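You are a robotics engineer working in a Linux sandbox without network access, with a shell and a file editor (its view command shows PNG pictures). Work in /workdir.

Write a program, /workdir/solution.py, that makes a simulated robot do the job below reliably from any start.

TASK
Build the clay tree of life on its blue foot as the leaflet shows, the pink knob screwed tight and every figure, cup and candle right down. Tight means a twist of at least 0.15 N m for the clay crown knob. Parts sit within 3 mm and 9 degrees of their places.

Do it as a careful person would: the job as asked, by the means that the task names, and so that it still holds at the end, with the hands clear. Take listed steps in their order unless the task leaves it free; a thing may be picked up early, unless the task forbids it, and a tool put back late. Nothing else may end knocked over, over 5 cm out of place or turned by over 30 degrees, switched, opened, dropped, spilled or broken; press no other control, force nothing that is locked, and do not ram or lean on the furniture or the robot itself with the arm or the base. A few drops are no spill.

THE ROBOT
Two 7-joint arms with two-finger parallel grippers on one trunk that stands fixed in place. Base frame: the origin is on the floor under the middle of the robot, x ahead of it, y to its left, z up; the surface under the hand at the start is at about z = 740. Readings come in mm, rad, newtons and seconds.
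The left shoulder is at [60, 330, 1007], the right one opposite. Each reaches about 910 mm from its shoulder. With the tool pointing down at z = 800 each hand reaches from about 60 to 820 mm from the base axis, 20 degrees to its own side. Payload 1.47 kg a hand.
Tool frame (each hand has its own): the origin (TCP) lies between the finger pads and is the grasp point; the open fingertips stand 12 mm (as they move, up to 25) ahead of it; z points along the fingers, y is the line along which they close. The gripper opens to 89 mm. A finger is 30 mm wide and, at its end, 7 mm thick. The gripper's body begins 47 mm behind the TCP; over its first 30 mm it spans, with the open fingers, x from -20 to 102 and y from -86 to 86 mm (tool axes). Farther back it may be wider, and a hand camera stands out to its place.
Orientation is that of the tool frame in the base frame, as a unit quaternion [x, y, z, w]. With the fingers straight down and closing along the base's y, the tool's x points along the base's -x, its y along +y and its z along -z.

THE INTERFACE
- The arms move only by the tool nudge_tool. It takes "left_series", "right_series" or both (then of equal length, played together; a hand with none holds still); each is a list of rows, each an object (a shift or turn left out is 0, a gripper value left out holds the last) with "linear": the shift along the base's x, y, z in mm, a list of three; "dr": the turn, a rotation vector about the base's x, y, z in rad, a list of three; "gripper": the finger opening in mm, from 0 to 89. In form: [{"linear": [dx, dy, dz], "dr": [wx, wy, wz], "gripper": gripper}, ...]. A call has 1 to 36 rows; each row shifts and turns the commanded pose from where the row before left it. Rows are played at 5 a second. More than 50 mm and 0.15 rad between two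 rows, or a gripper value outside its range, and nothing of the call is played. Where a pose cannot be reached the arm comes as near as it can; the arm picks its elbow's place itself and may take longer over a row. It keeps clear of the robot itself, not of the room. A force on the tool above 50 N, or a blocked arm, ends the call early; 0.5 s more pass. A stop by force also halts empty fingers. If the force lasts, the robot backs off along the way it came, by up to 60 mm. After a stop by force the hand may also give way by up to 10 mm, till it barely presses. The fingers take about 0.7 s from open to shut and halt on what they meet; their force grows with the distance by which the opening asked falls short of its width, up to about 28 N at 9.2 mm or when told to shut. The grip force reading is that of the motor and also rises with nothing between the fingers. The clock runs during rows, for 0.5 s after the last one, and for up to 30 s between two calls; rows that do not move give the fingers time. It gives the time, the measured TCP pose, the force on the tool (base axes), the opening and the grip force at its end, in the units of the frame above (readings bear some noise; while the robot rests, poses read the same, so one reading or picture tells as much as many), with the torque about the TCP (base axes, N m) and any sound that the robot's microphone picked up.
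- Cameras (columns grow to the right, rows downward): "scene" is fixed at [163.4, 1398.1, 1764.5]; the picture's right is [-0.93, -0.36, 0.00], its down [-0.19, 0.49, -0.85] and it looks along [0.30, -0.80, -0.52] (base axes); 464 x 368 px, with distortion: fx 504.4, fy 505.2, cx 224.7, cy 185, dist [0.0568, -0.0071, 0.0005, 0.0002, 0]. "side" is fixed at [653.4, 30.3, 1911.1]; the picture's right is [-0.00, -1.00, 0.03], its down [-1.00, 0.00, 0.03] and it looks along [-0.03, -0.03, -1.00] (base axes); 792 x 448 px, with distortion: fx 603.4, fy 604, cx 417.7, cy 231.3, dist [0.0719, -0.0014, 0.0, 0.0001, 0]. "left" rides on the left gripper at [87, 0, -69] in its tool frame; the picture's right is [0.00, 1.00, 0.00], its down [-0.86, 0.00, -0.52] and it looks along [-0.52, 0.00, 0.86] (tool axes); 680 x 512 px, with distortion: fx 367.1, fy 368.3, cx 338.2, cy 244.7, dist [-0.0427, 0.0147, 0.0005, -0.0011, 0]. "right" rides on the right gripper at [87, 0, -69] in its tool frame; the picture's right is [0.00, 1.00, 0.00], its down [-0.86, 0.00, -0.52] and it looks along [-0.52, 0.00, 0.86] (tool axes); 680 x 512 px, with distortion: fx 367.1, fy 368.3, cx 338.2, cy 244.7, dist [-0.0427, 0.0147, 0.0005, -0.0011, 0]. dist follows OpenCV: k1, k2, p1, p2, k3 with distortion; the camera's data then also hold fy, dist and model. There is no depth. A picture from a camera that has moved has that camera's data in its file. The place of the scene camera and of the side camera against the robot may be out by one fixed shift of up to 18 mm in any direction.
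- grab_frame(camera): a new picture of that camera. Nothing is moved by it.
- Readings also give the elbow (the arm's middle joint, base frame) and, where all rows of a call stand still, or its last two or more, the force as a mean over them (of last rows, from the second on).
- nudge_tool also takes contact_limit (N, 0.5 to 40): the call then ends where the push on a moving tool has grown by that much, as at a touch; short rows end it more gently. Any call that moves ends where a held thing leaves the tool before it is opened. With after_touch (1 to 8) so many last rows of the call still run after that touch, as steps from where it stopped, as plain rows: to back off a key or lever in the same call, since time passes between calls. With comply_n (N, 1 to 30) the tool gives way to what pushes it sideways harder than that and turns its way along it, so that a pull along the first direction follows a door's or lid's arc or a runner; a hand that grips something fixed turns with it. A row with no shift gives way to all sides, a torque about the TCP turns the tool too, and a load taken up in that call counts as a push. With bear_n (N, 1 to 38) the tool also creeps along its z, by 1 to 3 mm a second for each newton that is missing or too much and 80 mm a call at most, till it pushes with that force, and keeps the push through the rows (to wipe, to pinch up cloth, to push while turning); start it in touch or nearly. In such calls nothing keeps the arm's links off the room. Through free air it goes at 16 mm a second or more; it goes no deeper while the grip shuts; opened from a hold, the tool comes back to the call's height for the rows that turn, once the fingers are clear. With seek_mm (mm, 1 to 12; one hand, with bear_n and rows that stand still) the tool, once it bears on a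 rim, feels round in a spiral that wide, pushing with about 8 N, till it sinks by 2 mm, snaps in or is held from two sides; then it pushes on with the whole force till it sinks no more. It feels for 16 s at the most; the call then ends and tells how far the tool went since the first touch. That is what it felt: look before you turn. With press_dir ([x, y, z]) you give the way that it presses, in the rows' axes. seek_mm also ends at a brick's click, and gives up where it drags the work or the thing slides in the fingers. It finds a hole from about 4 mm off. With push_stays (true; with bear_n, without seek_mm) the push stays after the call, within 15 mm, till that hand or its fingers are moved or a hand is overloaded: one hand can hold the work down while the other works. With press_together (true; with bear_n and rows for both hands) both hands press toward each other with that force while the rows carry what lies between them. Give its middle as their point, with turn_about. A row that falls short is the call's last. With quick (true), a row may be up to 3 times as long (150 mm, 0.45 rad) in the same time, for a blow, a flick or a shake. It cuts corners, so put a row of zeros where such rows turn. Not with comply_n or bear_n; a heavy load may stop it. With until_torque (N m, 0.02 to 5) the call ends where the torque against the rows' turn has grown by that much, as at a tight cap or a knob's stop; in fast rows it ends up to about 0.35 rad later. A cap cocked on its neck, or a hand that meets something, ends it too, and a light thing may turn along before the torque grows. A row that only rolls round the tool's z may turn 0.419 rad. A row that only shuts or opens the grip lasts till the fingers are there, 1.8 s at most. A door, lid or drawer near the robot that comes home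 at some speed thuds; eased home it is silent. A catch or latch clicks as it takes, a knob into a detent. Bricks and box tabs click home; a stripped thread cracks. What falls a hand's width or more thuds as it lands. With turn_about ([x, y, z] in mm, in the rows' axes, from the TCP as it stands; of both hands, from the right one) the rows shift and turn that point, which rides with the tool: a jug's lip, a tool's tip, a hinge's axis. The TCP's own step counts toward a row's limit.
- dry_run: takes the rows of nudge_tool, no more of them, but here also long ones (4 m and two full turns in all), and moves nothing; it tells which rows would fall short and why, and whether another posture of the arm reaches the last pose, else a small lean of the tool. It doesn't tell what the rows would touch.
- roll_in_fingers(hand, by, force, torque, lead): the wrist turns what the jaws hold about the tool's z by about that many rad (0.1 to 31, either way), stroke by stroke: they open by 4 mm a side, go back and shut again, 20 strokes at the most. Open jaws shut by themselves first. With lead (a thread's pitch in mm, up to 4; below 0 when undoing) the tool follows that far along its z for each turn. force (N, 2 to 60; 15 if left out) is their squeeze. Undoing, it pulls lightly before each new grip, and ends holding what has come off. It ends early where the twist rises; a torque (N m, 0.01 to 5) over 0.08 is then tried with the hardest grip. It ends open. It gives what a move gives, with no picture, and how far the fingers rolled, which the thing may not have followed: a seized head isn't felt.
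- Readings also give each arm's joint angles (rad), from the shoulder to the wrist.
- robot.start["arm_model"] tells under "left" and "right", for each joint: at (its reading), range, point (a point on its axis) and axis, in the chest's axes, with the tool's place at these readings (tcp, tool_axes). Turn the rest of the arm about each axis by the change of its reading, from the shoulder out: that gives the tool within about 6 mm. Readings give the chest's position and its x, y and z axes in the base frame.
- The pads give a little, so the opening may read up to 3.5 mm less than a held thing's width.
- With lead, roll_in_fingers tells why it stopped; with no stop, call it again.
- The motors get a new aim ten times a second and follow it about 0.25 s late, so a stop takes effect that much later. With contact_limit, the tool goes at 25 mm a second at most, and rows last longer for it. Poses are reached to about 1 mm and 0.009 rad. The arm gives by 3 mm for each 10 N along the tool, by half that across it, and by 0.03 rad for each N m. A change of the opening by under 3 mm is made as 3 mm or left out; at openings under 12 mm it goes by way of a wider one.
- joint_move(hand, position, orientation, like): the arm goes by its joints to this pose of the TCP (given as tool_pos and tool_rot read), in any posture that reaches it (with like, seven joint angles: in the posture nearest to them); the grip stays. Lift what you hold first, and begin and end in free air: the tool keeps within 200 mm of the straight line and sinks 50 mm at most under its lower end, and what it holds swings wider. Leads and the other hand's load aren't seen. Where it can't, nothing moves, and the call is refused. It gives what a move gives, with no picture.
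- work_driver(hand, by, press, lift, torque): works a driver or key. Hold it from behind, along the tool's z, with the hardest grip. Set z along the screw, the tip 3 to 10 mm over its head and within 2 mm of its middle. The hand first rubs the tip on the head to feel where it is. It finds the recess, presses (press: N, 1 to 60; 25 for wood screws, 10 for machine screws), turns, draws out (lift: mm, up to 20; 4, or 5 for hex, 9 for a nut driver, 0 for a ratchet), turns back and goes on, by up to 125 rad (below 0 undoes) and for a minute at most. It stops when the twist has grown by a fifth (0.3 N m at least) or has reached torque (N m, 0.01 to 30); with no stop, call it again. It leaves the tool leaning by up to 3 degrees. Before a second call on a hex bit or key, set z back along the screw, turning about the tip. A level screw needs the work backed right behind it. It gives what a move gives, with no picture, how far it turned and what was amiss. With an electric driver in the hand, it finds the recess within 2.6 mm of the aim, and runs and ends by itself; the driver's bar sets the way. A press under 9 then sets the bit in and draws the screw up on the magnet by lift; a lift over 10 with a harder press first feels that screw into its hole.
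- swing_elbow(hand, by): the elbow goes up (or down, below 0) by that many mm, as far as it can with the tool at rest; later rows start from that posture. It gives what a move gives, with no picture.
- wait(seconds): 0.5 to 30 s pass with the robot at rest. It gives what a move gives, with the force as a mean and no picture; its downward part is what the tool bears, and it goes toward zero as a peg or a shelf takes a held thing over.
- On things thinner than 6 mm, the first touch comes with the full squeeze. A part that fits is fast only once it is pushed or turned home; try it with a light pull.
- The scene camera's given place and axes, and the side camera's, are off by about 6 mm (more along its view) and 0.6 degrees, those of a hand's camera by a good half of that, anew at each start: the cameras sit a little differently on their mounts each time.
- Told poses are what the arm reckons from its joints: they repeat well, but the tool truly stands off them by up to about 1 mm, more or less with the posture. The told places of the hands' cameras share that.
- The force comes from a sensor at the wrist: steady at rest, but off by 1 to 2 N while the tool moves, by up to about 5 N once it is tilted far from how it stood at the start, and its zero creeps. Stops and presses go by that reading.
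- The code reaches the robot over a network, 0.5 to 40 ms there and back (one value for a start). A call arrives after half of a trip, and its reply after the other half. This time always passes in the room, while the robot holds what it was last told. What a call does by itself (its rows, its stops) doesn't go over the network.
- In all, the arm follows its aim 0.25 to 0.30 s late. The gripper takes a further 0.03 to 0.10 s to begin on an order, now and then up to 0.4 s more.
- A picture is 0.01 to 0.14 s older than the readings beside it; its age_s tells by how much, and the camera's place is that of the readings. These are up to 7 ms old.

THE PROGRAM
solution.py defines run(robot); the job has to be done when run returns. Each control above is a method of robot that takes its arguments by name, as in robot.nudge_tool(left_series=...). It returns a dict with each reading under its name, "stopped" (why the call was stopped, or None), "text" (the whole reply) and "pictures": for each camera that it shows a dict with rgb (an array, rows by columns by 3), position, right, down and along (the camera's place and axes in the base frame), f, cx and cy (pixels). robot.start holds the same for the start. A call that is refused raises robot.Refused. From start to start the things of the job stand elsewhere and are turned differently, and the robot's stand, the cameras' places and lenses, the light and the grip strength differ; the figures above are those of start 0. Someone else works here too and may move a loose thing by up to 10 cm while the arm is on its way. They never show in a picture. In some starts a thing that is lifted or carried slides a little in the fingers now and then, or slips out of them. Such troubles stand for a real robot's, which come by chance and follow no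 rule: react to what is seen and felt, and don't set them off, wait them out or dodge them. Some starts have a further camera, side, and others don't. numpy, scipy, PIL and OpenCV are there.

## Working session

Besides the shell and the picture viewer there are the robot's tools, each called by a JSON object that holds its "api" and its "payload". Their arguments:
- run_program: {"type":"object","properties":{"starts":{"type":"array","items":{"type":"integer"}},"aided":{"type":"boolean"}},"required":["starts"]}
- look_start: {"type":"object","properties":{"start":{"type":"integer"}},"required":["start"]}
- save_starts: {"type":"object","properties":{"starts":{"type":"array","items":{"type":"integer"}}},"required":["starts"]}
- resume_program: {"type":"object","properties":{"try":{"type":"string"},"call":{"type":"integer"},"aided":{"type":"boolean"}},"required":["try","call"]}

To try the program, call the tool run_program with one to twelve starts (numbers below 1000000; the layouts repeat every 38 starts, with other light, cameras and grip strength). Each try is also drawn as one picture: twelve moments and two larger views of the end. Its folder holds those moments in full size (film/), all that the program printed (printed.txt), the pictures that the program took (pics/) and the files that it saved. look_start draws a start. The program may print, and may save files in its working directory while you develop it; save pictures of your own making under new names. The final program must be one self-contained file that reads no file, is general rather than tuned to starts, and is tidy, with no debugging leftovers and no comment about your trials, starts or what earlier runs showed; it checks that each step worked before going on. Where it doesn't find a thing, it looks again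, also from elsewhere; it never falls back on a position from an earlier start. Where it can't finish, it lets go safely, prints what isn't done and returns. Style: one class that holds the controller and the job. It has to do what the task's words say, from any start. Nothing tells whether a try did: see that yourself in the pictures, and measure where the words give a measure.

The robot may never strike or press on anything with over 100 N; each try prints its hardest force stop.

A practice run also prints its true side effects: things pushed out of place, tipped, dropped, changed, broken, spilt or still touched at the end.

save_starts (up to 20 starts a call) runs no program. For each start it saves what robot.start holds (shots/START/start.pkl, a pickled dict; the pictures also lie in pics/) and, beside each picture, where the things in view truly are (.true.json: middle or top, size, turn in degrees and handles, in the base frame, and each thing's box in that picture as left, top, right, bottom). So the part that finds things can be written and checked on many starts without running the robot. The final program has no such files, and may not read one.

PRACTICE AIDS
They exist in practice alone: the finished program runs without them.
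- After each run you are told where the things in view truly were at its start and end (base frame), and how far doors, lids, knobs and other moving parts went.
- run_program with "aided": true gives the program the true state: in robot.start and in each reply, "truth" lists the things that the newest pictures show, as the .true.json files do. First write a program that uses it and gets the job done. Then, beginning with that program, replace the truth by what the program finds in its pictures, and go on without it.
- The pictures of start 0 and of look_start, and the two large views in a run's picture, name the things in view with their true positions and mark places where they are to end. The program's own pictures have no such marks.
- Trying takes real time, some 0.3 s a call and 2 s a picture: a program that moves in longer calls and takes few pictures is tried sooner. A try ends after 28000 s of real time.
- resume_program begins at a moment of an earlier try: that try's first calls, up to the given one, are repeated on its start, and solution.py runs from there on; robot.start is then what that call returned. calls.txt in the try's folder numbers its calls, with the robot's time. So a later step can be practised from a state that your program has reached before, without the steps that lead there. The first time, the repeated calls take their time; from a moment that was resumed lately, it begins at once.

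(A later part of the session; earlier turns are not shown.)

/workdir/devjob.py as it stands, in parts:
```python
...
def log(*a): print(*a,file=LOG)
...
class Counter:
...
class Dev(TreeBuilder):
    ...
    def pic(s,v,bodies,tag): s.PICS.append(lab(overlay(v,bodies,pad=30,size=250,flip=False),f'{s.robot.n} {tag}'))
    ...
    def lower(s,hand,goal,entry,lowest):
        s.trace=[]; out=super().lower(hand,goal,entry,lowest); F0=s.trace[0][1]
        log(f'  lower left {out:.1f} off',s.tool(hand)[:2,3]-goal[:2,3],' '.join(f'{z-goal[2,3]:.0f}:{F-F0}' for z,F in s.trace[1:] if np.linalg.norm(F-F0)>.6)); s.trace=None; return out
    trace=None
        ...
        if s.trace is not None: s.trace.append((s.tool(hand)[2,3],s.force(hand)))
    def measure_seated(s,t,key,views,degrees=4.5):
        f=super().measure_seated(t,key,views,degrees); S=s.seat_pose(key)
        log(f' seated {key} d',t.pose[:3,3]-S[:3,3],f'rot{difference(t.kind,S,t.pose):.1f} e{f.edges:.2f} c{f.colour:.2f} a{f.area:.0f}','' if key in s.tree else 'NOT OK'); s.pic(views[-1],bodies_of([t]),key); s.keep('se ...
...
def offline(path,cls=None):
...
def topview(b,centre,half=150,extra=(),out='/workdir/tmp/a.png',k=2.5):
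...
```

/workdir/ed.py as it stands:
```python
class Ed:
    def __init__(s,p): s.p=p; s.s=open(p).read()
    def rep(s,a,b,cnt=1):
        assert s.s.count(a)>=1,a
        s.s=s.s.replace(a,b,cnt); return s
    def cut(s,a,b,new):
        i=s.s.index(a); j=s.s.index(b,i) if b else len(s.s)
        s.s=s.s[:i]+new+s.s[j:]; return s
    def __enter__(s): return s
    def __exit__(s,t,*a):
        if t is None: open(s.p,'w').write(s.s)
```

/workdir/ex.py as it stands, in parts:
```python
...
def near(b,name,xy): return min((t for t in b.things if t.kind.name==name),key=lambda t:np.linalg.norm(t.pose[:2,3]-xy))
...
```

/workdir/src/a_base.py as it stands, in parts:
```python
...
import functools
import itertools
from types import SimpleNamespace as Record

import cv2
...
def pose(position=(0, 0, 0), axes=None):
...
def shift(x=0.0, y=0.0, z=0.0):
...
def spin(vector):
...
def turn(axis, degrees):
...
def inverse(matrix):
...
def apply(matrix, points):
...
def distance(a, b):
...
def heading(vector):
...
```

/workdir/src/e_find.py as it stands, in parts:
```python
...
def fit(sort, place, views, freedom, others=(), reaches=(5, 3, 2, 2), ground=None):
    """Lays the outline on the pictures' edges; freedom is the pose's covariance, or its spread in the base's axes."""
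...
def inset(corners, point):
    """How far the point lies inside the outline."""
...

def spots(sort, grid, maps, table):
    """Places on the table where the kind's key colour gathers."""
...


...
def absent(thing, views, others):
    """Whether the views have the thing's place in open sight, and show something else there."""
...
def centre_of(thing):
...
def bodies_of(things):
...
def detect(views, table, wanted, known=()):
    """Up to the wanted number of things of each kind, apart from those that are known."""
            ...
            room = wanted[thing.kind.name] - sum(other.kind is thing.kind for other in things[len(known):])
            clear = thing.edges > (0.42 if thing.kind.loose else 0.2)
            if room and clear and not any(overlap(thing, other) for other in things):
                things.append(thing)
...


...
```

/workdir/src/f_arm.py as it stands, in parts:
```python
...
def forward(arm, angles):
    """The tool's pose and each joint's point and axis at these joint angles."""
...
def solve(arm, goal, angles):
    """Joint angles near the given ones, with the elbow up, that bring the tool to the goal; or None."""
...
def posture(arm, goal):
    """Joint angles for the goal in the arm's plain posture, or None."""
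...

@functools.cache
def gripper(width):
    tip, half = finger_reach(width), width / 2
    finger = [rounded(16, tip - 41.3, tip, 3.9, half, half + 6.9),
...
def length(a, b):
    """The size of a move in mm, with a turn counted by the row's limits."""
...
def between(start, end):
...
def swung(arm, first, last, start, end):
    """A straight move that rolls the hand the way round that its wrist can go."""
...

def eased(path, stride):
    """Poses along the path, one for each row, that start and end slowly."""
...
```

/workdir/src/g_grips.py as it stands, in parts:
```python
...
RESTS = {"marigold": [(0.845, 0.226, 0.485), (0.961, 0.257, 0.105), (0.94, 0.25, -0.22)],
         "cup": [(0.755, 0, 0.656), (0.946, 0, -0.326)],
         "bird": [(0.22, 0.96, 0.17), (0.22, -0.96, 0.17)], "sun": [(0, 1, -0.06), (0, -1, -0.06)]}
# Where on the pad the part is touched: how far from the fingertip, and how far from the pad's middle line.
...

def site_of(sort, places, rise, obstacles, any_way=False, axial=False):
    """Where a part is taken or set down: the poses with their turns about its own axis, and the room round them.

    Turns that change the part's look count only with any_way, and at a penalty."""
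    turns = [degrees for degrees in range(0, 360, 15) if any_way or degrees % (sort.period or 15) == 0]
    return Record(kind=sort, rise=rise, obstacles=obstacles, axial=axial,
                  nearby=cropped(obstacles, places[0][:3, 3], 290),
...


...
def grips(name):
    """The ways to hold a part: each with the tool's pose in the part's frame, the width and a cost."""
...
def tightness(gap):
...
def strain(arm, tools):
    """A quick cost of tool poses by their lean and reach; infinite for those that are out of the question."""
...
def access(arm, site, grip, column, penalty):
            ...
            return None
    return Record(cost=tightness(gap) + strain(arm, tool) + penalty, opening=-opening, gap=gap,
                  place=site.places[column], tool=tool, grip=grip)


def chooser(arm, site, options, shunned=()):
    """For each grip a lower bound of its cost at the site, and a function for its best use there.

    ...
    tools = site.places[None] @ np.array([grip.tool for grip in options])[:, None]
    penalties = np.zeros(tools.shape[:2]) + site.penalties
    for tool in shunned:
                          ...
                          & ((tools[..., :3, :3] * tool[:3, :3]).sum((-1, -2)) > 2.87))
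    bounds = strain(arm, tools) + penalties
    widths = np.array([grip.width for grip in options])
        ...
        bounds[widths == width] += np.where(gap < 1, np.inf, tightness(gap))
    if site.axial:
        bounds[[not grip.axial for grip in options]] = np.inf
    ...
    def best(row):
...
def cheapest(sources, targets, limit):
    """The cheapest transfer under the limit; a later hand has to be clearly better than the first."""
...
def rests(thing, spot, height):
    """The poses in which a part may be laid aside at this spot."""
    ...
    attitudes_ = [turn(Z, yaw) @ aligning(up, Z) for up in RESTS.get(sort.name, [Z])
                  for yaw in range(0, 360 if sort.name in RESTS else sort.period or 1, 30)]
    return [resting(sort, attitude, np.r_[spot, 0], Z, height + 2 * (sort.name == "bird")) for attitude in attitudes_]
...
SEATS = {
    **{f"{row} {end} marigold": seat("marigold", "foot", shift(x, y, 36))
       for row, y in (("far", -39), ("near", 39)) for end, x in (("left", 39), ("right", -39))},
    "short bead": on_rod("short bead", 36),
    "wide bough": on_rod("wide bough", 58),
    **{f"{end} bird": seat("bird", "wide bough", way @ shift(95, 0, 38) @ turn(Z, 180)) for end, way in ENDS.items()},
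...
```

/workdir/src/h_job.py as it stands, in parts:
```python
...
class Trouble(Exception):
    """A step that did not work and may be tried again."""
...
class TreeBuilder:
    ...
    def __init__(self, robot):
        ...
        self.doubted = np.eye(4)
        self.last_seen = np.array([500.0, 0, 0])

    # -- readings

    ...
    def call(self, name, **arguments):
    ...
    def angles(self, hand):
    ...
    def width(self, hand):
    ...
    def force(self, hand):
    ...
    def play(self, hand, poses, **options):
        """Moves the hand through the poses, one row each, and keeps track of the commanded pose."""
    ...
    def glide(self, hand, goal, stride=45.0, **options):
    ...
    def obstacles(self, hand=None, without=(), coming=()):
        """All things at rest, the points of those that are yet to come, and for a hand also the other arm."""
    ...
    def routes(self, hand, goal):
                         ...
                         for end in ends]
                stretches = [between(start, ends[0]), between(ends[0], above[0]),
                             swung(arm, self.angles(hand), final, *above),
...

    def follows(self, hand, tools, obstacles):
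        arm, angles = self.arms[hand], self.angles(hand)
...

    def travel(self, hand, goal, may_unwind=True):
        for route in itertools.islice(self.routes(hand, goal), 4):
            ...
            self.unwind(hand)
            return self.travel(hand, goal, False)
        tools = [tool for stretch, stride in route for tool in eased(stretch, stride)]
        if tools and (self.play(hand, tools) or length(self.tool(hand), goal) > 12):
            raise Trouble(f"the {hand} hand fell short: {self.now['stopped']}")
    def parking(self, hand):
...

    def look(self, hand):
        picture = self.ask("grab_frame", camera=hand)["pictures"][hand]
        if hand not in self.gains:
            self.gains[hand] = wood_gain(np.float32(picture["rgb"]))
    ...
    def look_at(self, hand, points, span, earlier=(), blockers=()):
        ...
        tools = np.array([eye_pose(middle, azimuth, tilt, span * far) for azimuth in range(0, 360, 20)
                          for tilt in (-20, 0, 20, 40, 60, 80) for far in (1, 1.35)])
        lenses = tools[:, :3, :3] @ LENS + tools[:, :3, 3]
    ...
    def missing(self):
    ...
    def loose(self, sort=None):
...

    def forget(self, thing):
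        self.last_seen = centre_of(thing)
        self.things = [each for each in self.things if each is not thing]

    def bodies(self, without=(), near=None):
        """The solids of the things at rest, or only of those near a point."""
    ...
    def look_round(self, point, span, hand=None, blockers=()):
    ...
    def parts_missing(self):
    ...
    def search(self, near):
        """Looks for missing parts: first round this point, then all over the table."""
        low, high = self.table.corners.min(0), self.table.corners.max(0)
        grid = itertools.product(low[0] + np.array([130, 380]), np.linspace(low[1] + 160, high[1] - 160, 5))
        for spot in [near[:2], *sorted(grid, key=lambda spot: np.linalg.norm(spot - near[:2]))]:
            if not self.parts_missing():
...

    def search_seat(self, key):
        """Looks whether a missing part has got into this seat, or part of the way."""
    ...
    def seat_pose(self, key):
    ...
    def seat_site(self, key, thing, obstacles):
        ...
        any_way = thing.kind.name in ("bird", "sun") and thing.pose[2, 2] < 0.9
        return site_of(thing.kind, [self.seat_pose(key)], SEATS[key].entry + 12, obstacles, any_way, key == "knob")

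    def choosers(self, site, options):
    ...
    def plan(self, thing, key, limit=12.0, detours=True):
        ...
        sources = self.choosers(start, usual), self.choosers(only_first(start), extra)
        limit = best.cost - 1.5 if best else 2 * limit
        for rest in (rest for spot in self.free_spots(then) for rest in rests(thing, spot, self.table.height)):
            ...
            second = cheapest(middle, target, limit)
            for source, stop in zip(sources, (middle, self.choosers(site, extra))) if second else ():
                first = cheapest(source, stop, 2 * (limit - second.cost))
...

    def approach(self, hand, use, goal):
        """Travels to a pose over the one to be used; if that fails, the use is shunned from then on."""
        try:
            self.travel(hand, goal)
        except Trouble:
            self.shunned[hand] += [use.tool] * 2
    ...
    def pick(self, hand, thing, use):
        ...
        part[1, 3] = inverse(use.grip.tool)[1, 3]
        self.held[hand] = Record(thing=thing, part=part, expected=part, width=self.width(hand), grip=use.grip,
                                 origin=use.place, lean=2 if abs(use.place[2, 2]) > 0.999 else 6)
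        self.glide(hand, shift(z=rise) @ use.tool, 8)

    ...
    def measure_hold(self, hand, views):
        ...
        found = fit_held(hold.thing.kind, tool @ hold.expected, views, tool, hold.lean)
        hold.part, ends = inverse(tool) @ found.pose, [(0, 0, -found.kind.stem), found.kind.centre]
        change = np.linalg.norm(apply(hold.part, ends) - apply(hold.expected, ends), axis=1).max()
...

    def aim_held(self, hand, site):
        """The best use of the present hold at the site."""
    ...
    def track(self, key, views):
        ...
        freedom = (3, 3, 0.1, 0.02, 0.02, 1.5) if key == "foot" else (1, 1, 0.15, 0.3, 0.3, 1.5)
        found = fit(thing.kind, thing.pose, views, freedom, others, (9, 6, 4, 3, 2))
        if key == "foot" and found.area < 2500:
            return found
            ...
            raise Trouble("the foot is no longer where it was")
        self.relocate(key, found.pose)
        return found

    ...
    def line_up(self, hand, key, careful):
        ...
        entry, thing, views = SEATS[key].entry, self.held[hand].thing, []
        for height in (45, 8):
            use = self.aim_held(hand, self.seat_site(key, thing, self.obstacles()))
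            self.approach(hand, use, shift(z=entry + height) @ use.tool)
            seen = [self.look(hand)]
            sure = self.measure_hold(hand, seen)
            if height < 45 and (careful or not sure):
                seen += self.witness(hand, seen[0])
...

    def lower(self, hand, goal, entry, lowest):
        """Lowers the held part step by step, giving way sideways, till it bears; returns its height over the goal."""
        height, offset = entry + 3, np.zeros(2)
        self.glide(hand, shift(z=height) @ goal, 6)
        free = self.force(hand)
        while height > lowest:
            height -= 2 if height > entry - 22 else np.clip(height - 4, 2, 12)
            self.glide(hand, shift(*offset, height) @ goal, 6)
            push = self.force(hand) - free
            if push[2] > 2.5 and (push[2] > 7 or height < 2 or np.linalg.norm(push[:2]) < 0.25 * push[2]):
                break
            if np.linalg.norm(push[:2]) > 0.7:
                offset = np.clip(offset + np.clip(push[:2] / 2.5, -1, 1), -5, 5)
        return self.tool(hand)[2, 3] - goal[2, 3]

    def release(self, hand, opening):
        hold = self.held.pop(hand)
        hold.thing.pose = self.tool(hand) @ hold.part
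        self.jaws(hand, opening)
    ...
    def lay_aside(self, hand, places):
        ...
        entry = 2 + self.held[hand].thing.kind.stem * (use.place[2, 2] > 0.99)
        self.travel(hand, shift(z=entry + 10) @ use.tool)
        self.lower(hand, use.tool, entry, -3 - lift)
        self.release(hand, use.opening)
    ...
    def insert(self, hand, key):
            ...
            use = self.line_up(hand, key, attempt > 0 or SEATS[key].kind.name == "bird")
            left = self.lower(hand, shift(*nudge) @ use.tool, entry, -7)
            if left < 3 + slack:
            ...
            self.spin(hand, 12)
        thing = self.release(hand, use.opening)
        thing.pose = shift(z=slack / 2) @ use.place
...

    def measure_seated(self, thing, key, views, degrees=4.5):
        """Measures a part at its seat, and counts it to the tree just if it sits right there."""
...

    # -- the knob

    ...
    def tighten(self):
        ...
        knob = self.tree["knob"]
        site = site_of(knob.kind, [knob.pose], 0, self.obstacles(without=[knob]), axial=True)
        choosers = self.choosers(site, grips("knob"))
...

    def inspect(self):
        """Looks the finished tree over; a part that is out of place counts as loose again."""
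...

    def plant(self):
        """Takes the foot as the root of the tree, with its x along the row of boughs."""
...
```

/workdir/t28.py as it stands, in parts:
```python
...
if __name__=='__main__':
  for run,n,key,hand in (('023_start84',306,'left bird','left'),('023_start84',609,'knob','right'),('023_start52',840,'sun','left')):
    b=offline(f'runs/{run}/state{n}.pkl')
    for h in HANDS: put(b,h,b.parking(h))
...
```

```bash
cd /workdir; python3 - <<'E'
from ed import Ed
with Ed('src/a_base.py') as e:
    e.rep('import itertools\n','import itertools\nimport time\n')
with Ed('src/f_arm.py') as e:
    e.rep('def eased(path','''def jointly(arm, first, last):
    """The tool's way when all joints turn evenly from one posture to another."""
    return [forward(arm, angles)[0] for angles in np.linspace(first, last, int(np.abs(last - first).max() / 0.04) + 2)]


def eased(path''')
with Ed('src/e_find.py') as e:
    e.rep('''            clear = thing.edges > (0.42 if thing.kind.loose else 0.2)
''','''            clear = thing.edges > 0.42 and in_field(table, centre_of(thing)) if thing.kind.loose else thing.edges > 0.2
''')
    e.rep('def spots(sort','''def in_field(table, point):
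    """Whether the point lies on the open part of the table."""
    return inset(table.corners, point) > 15 and point[0] < table.corners[:, 0].max() - 130


def spots(sort''')
with Ed('src/g_grips.py') as e:
    e.rep('''         "bird": [(0.22, 0.96, 0.17), (0.22, -0.96, 0.17)], "sun": [(0, 1, -0.06), (0, -1, -0.06)]}''',
'''         "bird": [(0.22, 0.96, 0.17), (0.22, -0.96, 0.17)], "sun": [(0, 1, -0.06), (0, -1, -0.06)],
         "knob": [Z, (0.946, 0, -0.326)], "long candle": [Z, X], "short candle": [Z, X],
         "short bead": [Z, X], "tall bead": [Z, X]}''')
    e.rep('any_way=False, axial=False):','any_way=False, askew=0):')
    e.rep('''    Turns that change the part's look count only with any_way, and at a penalty."""''','''    Turns that change the part's look count only with any_way, and at a penalty; askew is the penalty
    for grips that don't lie along the part's axis."""''')
    e.rep('obstacles=obstacles, axial=axial,','obstacles=obstacles, askew=askew,')
    e.rep('''    return Record(cost=tightness(gap) + strain(arm, tool) + penalty, opening''','''    flipped = max(0.3 - angles[5], 0)
    return Record(cost=tightness(gap) + strain(arm, tool) + flipped + penalty, opening''')
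    e.cut('    penalties = np.zeros(tools.shape[:2])','    bounds = strain','''    penalties = np.add.outer([0.0 if grip.axial else site.askew for grip in options], site.penalties)
    for tool in shunned:
        alike = (tools[..., :3, :3] * tool[:3, :3]).sum((-1, -2)) > 2.87
        penalties += (np.linalg.norm(tools[..., :3, 3] - tool[:3, 3], axis=-1) < 20) * (0.4 + 1.6 * alike)
''')
    e.cut('    if site.axial:','\n    @functools.cache\n    def best','')
    e.rep('''range(0, 360 if sort.name in RESTS else sort.period or 1, 30)]''','''range(0, 360 if up[2] < 1 else sort.period or 1, 30)]''')
with Ed('src/h_job.py') as e:
    e.rep('''        self.last_seen = np.array([500.0, 0, 0])
''','''        self.last_seen = np.array([500.0, 0, 0])
        self.searched = collections.Counter()
''')
    e.cut('                stretches = [between(start','    def follows','''                postures = [solve(arm, above[0], self.angles(hand)), posture(arm, above[1])]
                middles = [swung(arm, self.angles(hand), final, *above)]
                if rise is not None and all(each is not None for each in postures):
                    middles.append([above[0], *jointly(arm, *postures)[1:-1], above[1]])
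                for middle in middles:
                    parts = [between(start, ends[0]), between(ends[0], above[0]), middle,
                             between(above[1], ends[1]), between(ends[1], goal)]
                    if all(map(free, sum(parts[1:4], []))) and self.follows(hand, sum(parts, []), obstacles):
                        yield [each for each in zip(parts, (12, 47, 47, 47, 12)) if len(each[0]) > 1]

''')
    e.rep('def travel(self, hand, goal, may_unwind=True):','def travel(self, hand, goal, may_unwind=True, **options):')
    e.rep('return self.travel(hand, goal, False)','return self.travel(hand, goal, False, **options)')
    e.rep('(self.play(hand, tools) or','(self.play(hand, tools, **options) or')
    e.rep('''    def look(self, hand):
''','''    def look(self, hand):
        self.call("wait", seconds=0.5)
''')
    e.rep('for far in (1, 1.35)])','for far in (1, 1.35, 2)])')
    e.rep('''    def forget(self, thing):
        self.last_seen = centre_of(thing)
''','''    def forget(self, thing):
        if not hasattr(thing, "unproven"):
            self.last_seen = centre_of(thing)
''')
    e.cut('        for spot in [near[:2], *sorted(grid','    def search_seat','''        grid = sorted(grid, key=lambda spot: (self.searched[spot], np.linalg.norm(spot - near[:2])))
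        for spot in [tuple(near[:2]), *grid]:
            if not self.parts_missing():
                return
            self.searched[spot] += 1
            views = self.look_round(np.r_[spot, self.table.height], 320)
            self.things += detect(views, self.table, self.missing(), self.things)

''')
    e.rep('''        if not hasattr(thing, "unproven"):
            self.last_seen = centre_of(thing)
''','''        self.last_seen = centre_of(thing)
''')
    e.rep('''        """Looks for missing parts: first round this point, then all over the table."""''','''        """Looks for missing parts: first round this point, then all over the table, least searched places first."""''')
    e.rep('''SEATS[key].entry + 12, obstacles, any_way, key == "knob")''','''SEATS[key].entry + 12, obstacles, any_way,
                       3 * (key == "knob"))''')
    e.cut('        limit = best.cost - 1.5 if best else 2 * limit','            for source, stop in zip','''        limit, begun = best.cost - 1.5 if best else 2 * limit, time.process_time()
        for rest in (rest for spot in self.free_spots(then) for rest in rests(thing, spot, self.table.height)):
            if time.process_time() - begun > (40 if best else 150):
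                break
            site = site_of(sort, [rest], 30, then)
            middle = self.choosers(site, usual)
            second = cheapest(target, middle, limit)
''')
    e.rep('''    def approach(self, hand, use, goal):''','''    def approach(self, hand, use, goal, **options):''')
    e.rep('''            self.travel(hand, goal)
        except Trouble:''','''            self.travel(hand, goal, **options)
        except Trouble:''')
    e.cut('        self.held[hand] = Record(thing=thing, part=part','        self.glide(hand, shift(z=rise)','''        self.held[hand] = Record(thing=thing, part=part, taken=part, expected=part, width=self.width(hand),
                                 grip=use.grip, origin=use.place, lean=0.8 if abs(use.place[2, 2]) > 0.999 else 4)
''')
    e.cut('        hold.part, ends = inverse(tool)','    def aim_held','''        clear, ends = found.edges > 0.33, [(0, 0, -found.kind.stem), found.kind.centre]
        hold.part = inverse(tool) @ found.pose if clear else hold.expected
        change = np.linalg.norm(apply(hold.part, ends) - apply(hold.expected, ends), axis=1).max()
        if found.edges > 0.42 and (len(views) > 1 or change > 5):
            hold.expected, hold.lean = hold.part, min(hold.lean, 2) if change < 5 else 4
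        return clear and change < 2.5

''')
    e.cut('        found = fit(thing.kind, thing.pose, views, freedom, others, (9, 6, 4, 3, 2))','        if key == "foot" and found.area','''        start = thing.pose
        if key != "foot":
            start = self.seat_pose(key)
            start = start @ turn(Z, heading(start[:3, :3].T @ thing.pose[:3, 0]))
        found = fit(thing.kind, start, views, freedom, others, (9, 6, 4, 3, 2))
''')
    e.rep('''        self.relocate(key, found.pose)
        return found''','''        self.relocate(key, found.pose if found.edges > 0.3 else start)
        return found''')
    e.cut('        for height in (45, 8):','            seen = [self.look','''        for close in (False, True):
            use = self.aim_held(hand, self.seat_site(key, thing, self.obstacles()))
            if close:
                self.approach(hand, use, shift(z=entry + 8) @ use.tool, contact_limit=5)
            else:
                goals = [shift(z=entry + height) @ use.tool for height in (45, 35, 25, 12)]
                reached = [goal for goal in goals if posture(self.arms[hand], shift(z=6) @ goal) is not None]
                self.approach(hand, use, (reached + goals[-1:])[0])
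''')
    e.rep('if height < 45 and (careful','if close and (careful')
    e.cut('    def lower(self','    def release','''    def lower(self, hand, goal, entry, lowest):
        """Lowers the held part step by step, giving way sideways, till it bears.

        Returns its height over the goal then, or None if nothing bears it."""
        height, offset = entry + 3, np.zeros(2)
        self.glide(hand, shift(z=height) @ goal, 6)
        free = self.force(hand)
        while height > lowest:
            height -= 2 if height > entry - 22 else np.clip(height - 4, 2, 12)
            self.glide(hand, shift(*offset, height) @ goal, 6)
            push = self.force(hand) - free
            if push[2] > 2.5 and (push[2] > 7 or height < 2 or np.linalg.norm(push[:2]) < 0.25 * push[2]):
                return self.tool(hand)[2, 3] - goal[2, 3]
            if np.linalg.norm(push[:2]) > 0.7:
                offset = np.clip(offset + np.clip(push[:2] / 2.5, -1, 1), -5, 5)
        return None

''')
    e.rep('''        self.travel(hand, shift(z=entry + 10) @ use.tool)
        self.lower(hand, use.tool, entry, -3 - lift)''','''        self.travel(hand, shift(z=entry + 10) @ use.tool, contact_limit=5)
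        self.lower(hand, use.tool, entry, -6 - lift)''')
    e.cut('            left = self.lower(hand, shift(*nudge)','        thing = self.release(hand, use.opening)','''            left = self.lower(hand, shift(*nudge) @ use.tool, entry, -9)
            if left is not None and left < 3 + slack:
                break
            self.glide(hand, shift(z=use.tool[2, 3] + entry + 10 - self.tool(hand)[2, 3]) @ self.aims[hand].pose, 8)
            if left is None:
                self.held[hand].part = self.held[hand].expected = self.held[hand].taken
        else:
            raise Trouble(f"the {key} does not go in")
        if key == "knob" and use.grip.axial:
            self.spin(hand, 12)
''')
    e.cut('    def measure_seated','    # -- the knob','''    def fit_seated(self, thing, key, views):
        self.track(SEATS[key].carrier, views)
        others = self.bodies([thing], centre_of(thing))
        return fit(thing.kind, thing.pose, views, (0.7, 0.7, 3, 1, 1, 8), others, (12, 8, 6, 4, 3, 2))

    def measure_seated(self, thing, key, views):
        """Measures a part at its seat, and counts it to the tree if it sits right there."""
        if not views:
            raise Trouble(f"no view of the {key}")
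        found = self.fit_seated(thing, key, views)
        thing.pose = found.pose
        if found.edges > 0.4 and self.in_place(thing, key):
            self.tree[key] = thing
        return found

''')
    e.rep('self.obstacles(without=[knob]), axial=True)','self.obstacles(without=[knob]), askew=np.inf)')
    e.cut('    def inspect(self)','    def plant','''    def amiss(self, key, views):
        """Whether the views clearly show that a part of the tree is gone or out of place."""
        thing = self.tree[key]
        found = self.fit_seated(thing, key, views)
        if found.edges > 0.5:
            return found.area > 120 and not self.in_place(found, key, 8)
        return absent(thing, views, self.bodies([thing], centre_of(thing)))

    def inspect(self):
        """Looks the finished tree over; a part that is out of place from close by, too, counts as loose again."""
        for side in (90, -90):
            views = self.look_round(apply(self.tree["foot"].pose, (side, 0, 110)), 260)
            for key, thing in list(self.tree.items()):
                if thing.kind.stem and views and SEATS[key].carrier in self.tree and self.amiss(key, views):
                    close = self.look_round(centre_of(thing), 200, blockers=self.bodies([thing]))
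                    if close and self.amiss(key, close):
                        del self.tree[key]

''')
with Ed('devjob.py') as e:
    e.rep("log(f'  lower left {out:.1f} off'","log(f'  lower left {-99 if out is None else out:.1f} off'")
    e.rep("def measure_seated(s,t,key,views,degrees=4.5):\n        f=super().measure_seated(t,key,views,degrees)","def amiss(s,key,views):\n        out=super().amiss(key,views)\n        if out: log(' AMISS',key,len(views)); s.pic(views[-1],bodies_of([s.tree[key]]),'amiss '+key)\n        return out\n    def look(s,hand):\n        T=s.tool(hand); v=super().look(hand)\n        if length(T,s.tool(hand))>1: log(f'  settled {distance(T,s.tool(hand)):.1f} {length(T,s.tool(hand)):.1f}')\n        return v\n    def measure_seated(s,t,key,views):\n        f=super().measure_seated(t,key,views)")
E
sed -i 's/PRINT|NOT OK|/PRINT|AMISS|left -99|NOT OK|/' S
sed -i "s/for run,n,key,hand in (('023_start84',306,'left bird','left'),('023_start84',609,'knob','right'),/for run,n,key,hand in (('023_start84',306,'left bird','left'),/" t28.py; python3 t28.py; cat t29.py; python3 build.py tmp/built.py
```

```text
 choose left [464.9  43.1 747.6] tilt 80
 plan left w40 pick 60/7 o52 place -20/10 c7.2 
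023_start84 left bird left 60 -20 [0.91, 0.73, -0.45, 2.71, -0.3, -1.36, 0.21] [0.25, 0.72, -0.0, 1.08, -0.0, 1.69, -0.01] routes 4
  limits [-2.97, -1.94, -2.97, 0.03, -2.97, -1.58, -2.97] [2.97, 1.98, 2.97, 3.08, 2.97, 3.03, 2.97] goal [612.9 191.2 933.3]
  rise 0 IK fails at 33/43 q=[0.28, 0.89, -0.08, 0.84, -2.93, -1.43, 2.95] room 22
  rise 70 IK fails at 35/51 q=[0.28, 0.75, -0.05, 0.86, -2.92, -1.47, 2.94] room 22
  rise 160 IK fails at 47/59 q=[0.27, 0.66, -0.05, 0.71, 0.08, 2.01, -0.05] room 22
 choose left [558.1  -7.4 749.7] tilt 94
 plan left w57 pick -44/6 o64 place 50/7 c4.2 
023_start52 sun left -44 50 [0.18, 0.54, 0.21, 1.96, 1.11, 0.68, 1.01] [1.02, 0.47, -0.32, 1.58, -0.82, 0.6, 1.35] routes 4
  limits [-2.97, -1.94, -2.97, 0.03, -2.97, -1.58, -2.97] [2.97, 1.98, 2.97, 3.08, 2.97, 3.03, 2.97] goal [ 629.4 -106.  1016.9]
  rise 0 ok room 17.3
  rise 70 ok room 16.3
  rise 160 ok room 17.4
from t28 import *
b=offline('runs/023_start76/state619.pkl')
for h in HANDS: put(b,h,b.parking(h))
t=b.loose(KINDS['knob'])[0]; now=b.obstacles(without=[t]); G=grips('knob'); print(len(G),t.pose.round(2))
c=chooser(b.arms['right'],site_of(t.kind,[t.pose],30,now),G); U=[c.best(i) for i in range(len(G))]
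ax=lambda g:round(angle(g.tool[:3,2],-Z))
print('pick',sorted({(g.width,ax(g)) for g,u in zip(G,U) if u}))
sp=b.free_spots(now); print(sp)
r=rests(t,sp[0],b.table.height)[0]; c=chooser(b.arms['right'],site_of(t.kind,[r],30,now),G); U=[c.best(i) for i in range(len(G))]
print('stand',sorted({(g.width,ax(g)) for g,u in zip(G,U) if u}))
2266 lines; too long: []
```

```bash
cd /workdir; python3 - <<'E'
from ed import Ed
with Ed('src/h_job.py') as e:
    e.cut('        """Looks for missing parts: first','            if not self.parts_missing():','''        """Looks for missing parts round this point and all over the table, the least searched places first."""
        low, high = self.table.corners.min(0), self.table.corners.max(0)
        grid = itertools.product(low[0] + np.array([130, 380]), np.linspace(low[1] + 160, high[1] - 160, 5))
        here = tuple(30 * np.round(near[:2] / 30))
        for spot in sorted([here, *grid], key=lambda spot: (self.searched[spot], np.hypot(*np.subtract(spot, here)))):
''')
E
cat > t29.py <<'E'
from t28 import *
for run,n,key in (('023_start76',619,'knob'),('023_start50',1019,'lower right candle')):
    b=offline(f'runs/{run}/state{n}.pkl')
    for h in HANDS: put(b,h,b.parking(h))
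    t0=time.time(); t,_,h=b.choose(key); p=b.plan(t,key); print(run,time.time()-t0,p and p.cost)
E
python3 t29.py; cat t15.py; python3 build.py tmp/built.py
```

```text
 choose right [ 500.5 -556.6  760. ] tilt 109
 plan right w35 pick 2/10 o47 place 1/10 c0.3 REST [466.  -36.8 760.8] t109
023_start76 5.388246297836304 0.3225034506030266
 choose None [620.8  94.7 746.5] tilt 89
023_start50 6.532771825790405 None
# kinematic rehearsal of the whole plan on surveyed layouts
from devjob import *
import devjob
for S in map(int,sys.argv[1:]):
    b=offline('runs/013_start0/state42.pkl'); b.tree={}
    b.things=[Record(kind=KINDS[n],pose=P) for n,P in pickle.load(open(f'tmp/det{S}.pkl','rb'))]; b.plant(); f=b.tree['foot'].pose
    b.table.corners=np.float32([[f[0,3]+x,f[1,3]+y] for x,y in((-254,-644),(462,-644),(462,644),(-254,644))]); b.table.backdrop=backdrop(b.table)
    devjob.log=lambda *a:None; out=[]
    def note(key,t,p,t0):
        if not p or p.cost>4.8 or p.rest is not None or time.time()-t0>12: out.append(f"{key}[t{angle(t.pose[:3,2],Z):.0f}] "+(f"{p.hand[0]} w{p.pick.grip.width} {lean(p.pick.tool)}/{p.pick.gap:.0f} {lean(p.place.tool)}/{p.place.gap:.0f} c{p.cost:.1f}"+('' if p.rest is None else ' REST') if p else 'NONE')+f" {time.time()-t0:.0f}s")
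    for key in SEATS:
        if key=='wide bough':
            for t in b.loose():
                x,y=apply(inverse(f),centre_of(t))[:2]; keys=[k for k in SEATS if SEATS[k].kind is t.kind]
                if keys and keys[-1]!=key and abs(x)<230 and abs(y)<100:
                    t0=time.time(); p=b.plan(t,keys[-1])
                    if not p or p.rest is not None: note('CLEAR '+t.kind.name,t,p,t0); t.pose=p.rest if p else t.pose
        for k in range(4):
            t0=time.time(); t,_,h=b.choose(key); p=b.plan(t,key); note(key,t,p,t0)
            if p and p.rest is not None: t.pose=p.rest; continue
            if p and difference(t.kind,p.place.place,b.seat_pose(key))>5: t.pose=p.place.place; out.append('TURN'); continue
            break
        t.pose=b.seat_pose(key); b.tree[key]=t
    print(S,' | '.join(out),flush=True)
2266 lines; too long: []
```

```bash
cd /workdir; cat > t29.py <<'E'
from t28 import *
b=offline(f'runs/023_start50/state1019.pkl'); key='lower right candle'
for h in HANDS: put(b,h,b.parking(h))
t=b.loose(KINDS['long candle'])[0]; now=b.obstacles(without=[t]); G=grips('long candle')
for h in HANDS:
    c=chooser(b.arms[h],site_of(t.kind,[t.pose],30,now),G); U=[c.best(i) for i in range(len(G))]; print(h,sum(u is not None for u in U))
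    c=chooser(b.arms[h],b.seat_site(key,t,now),G); U=[c.best(i) for i in range(len(G))]; print(h,'seat',sum(u is not None for u in U))
topview(b,centre_of(t),200,k=1.5)
E
python3 t29.py
```

```text
left 0
left seat 816
right 0
right seat 813
```

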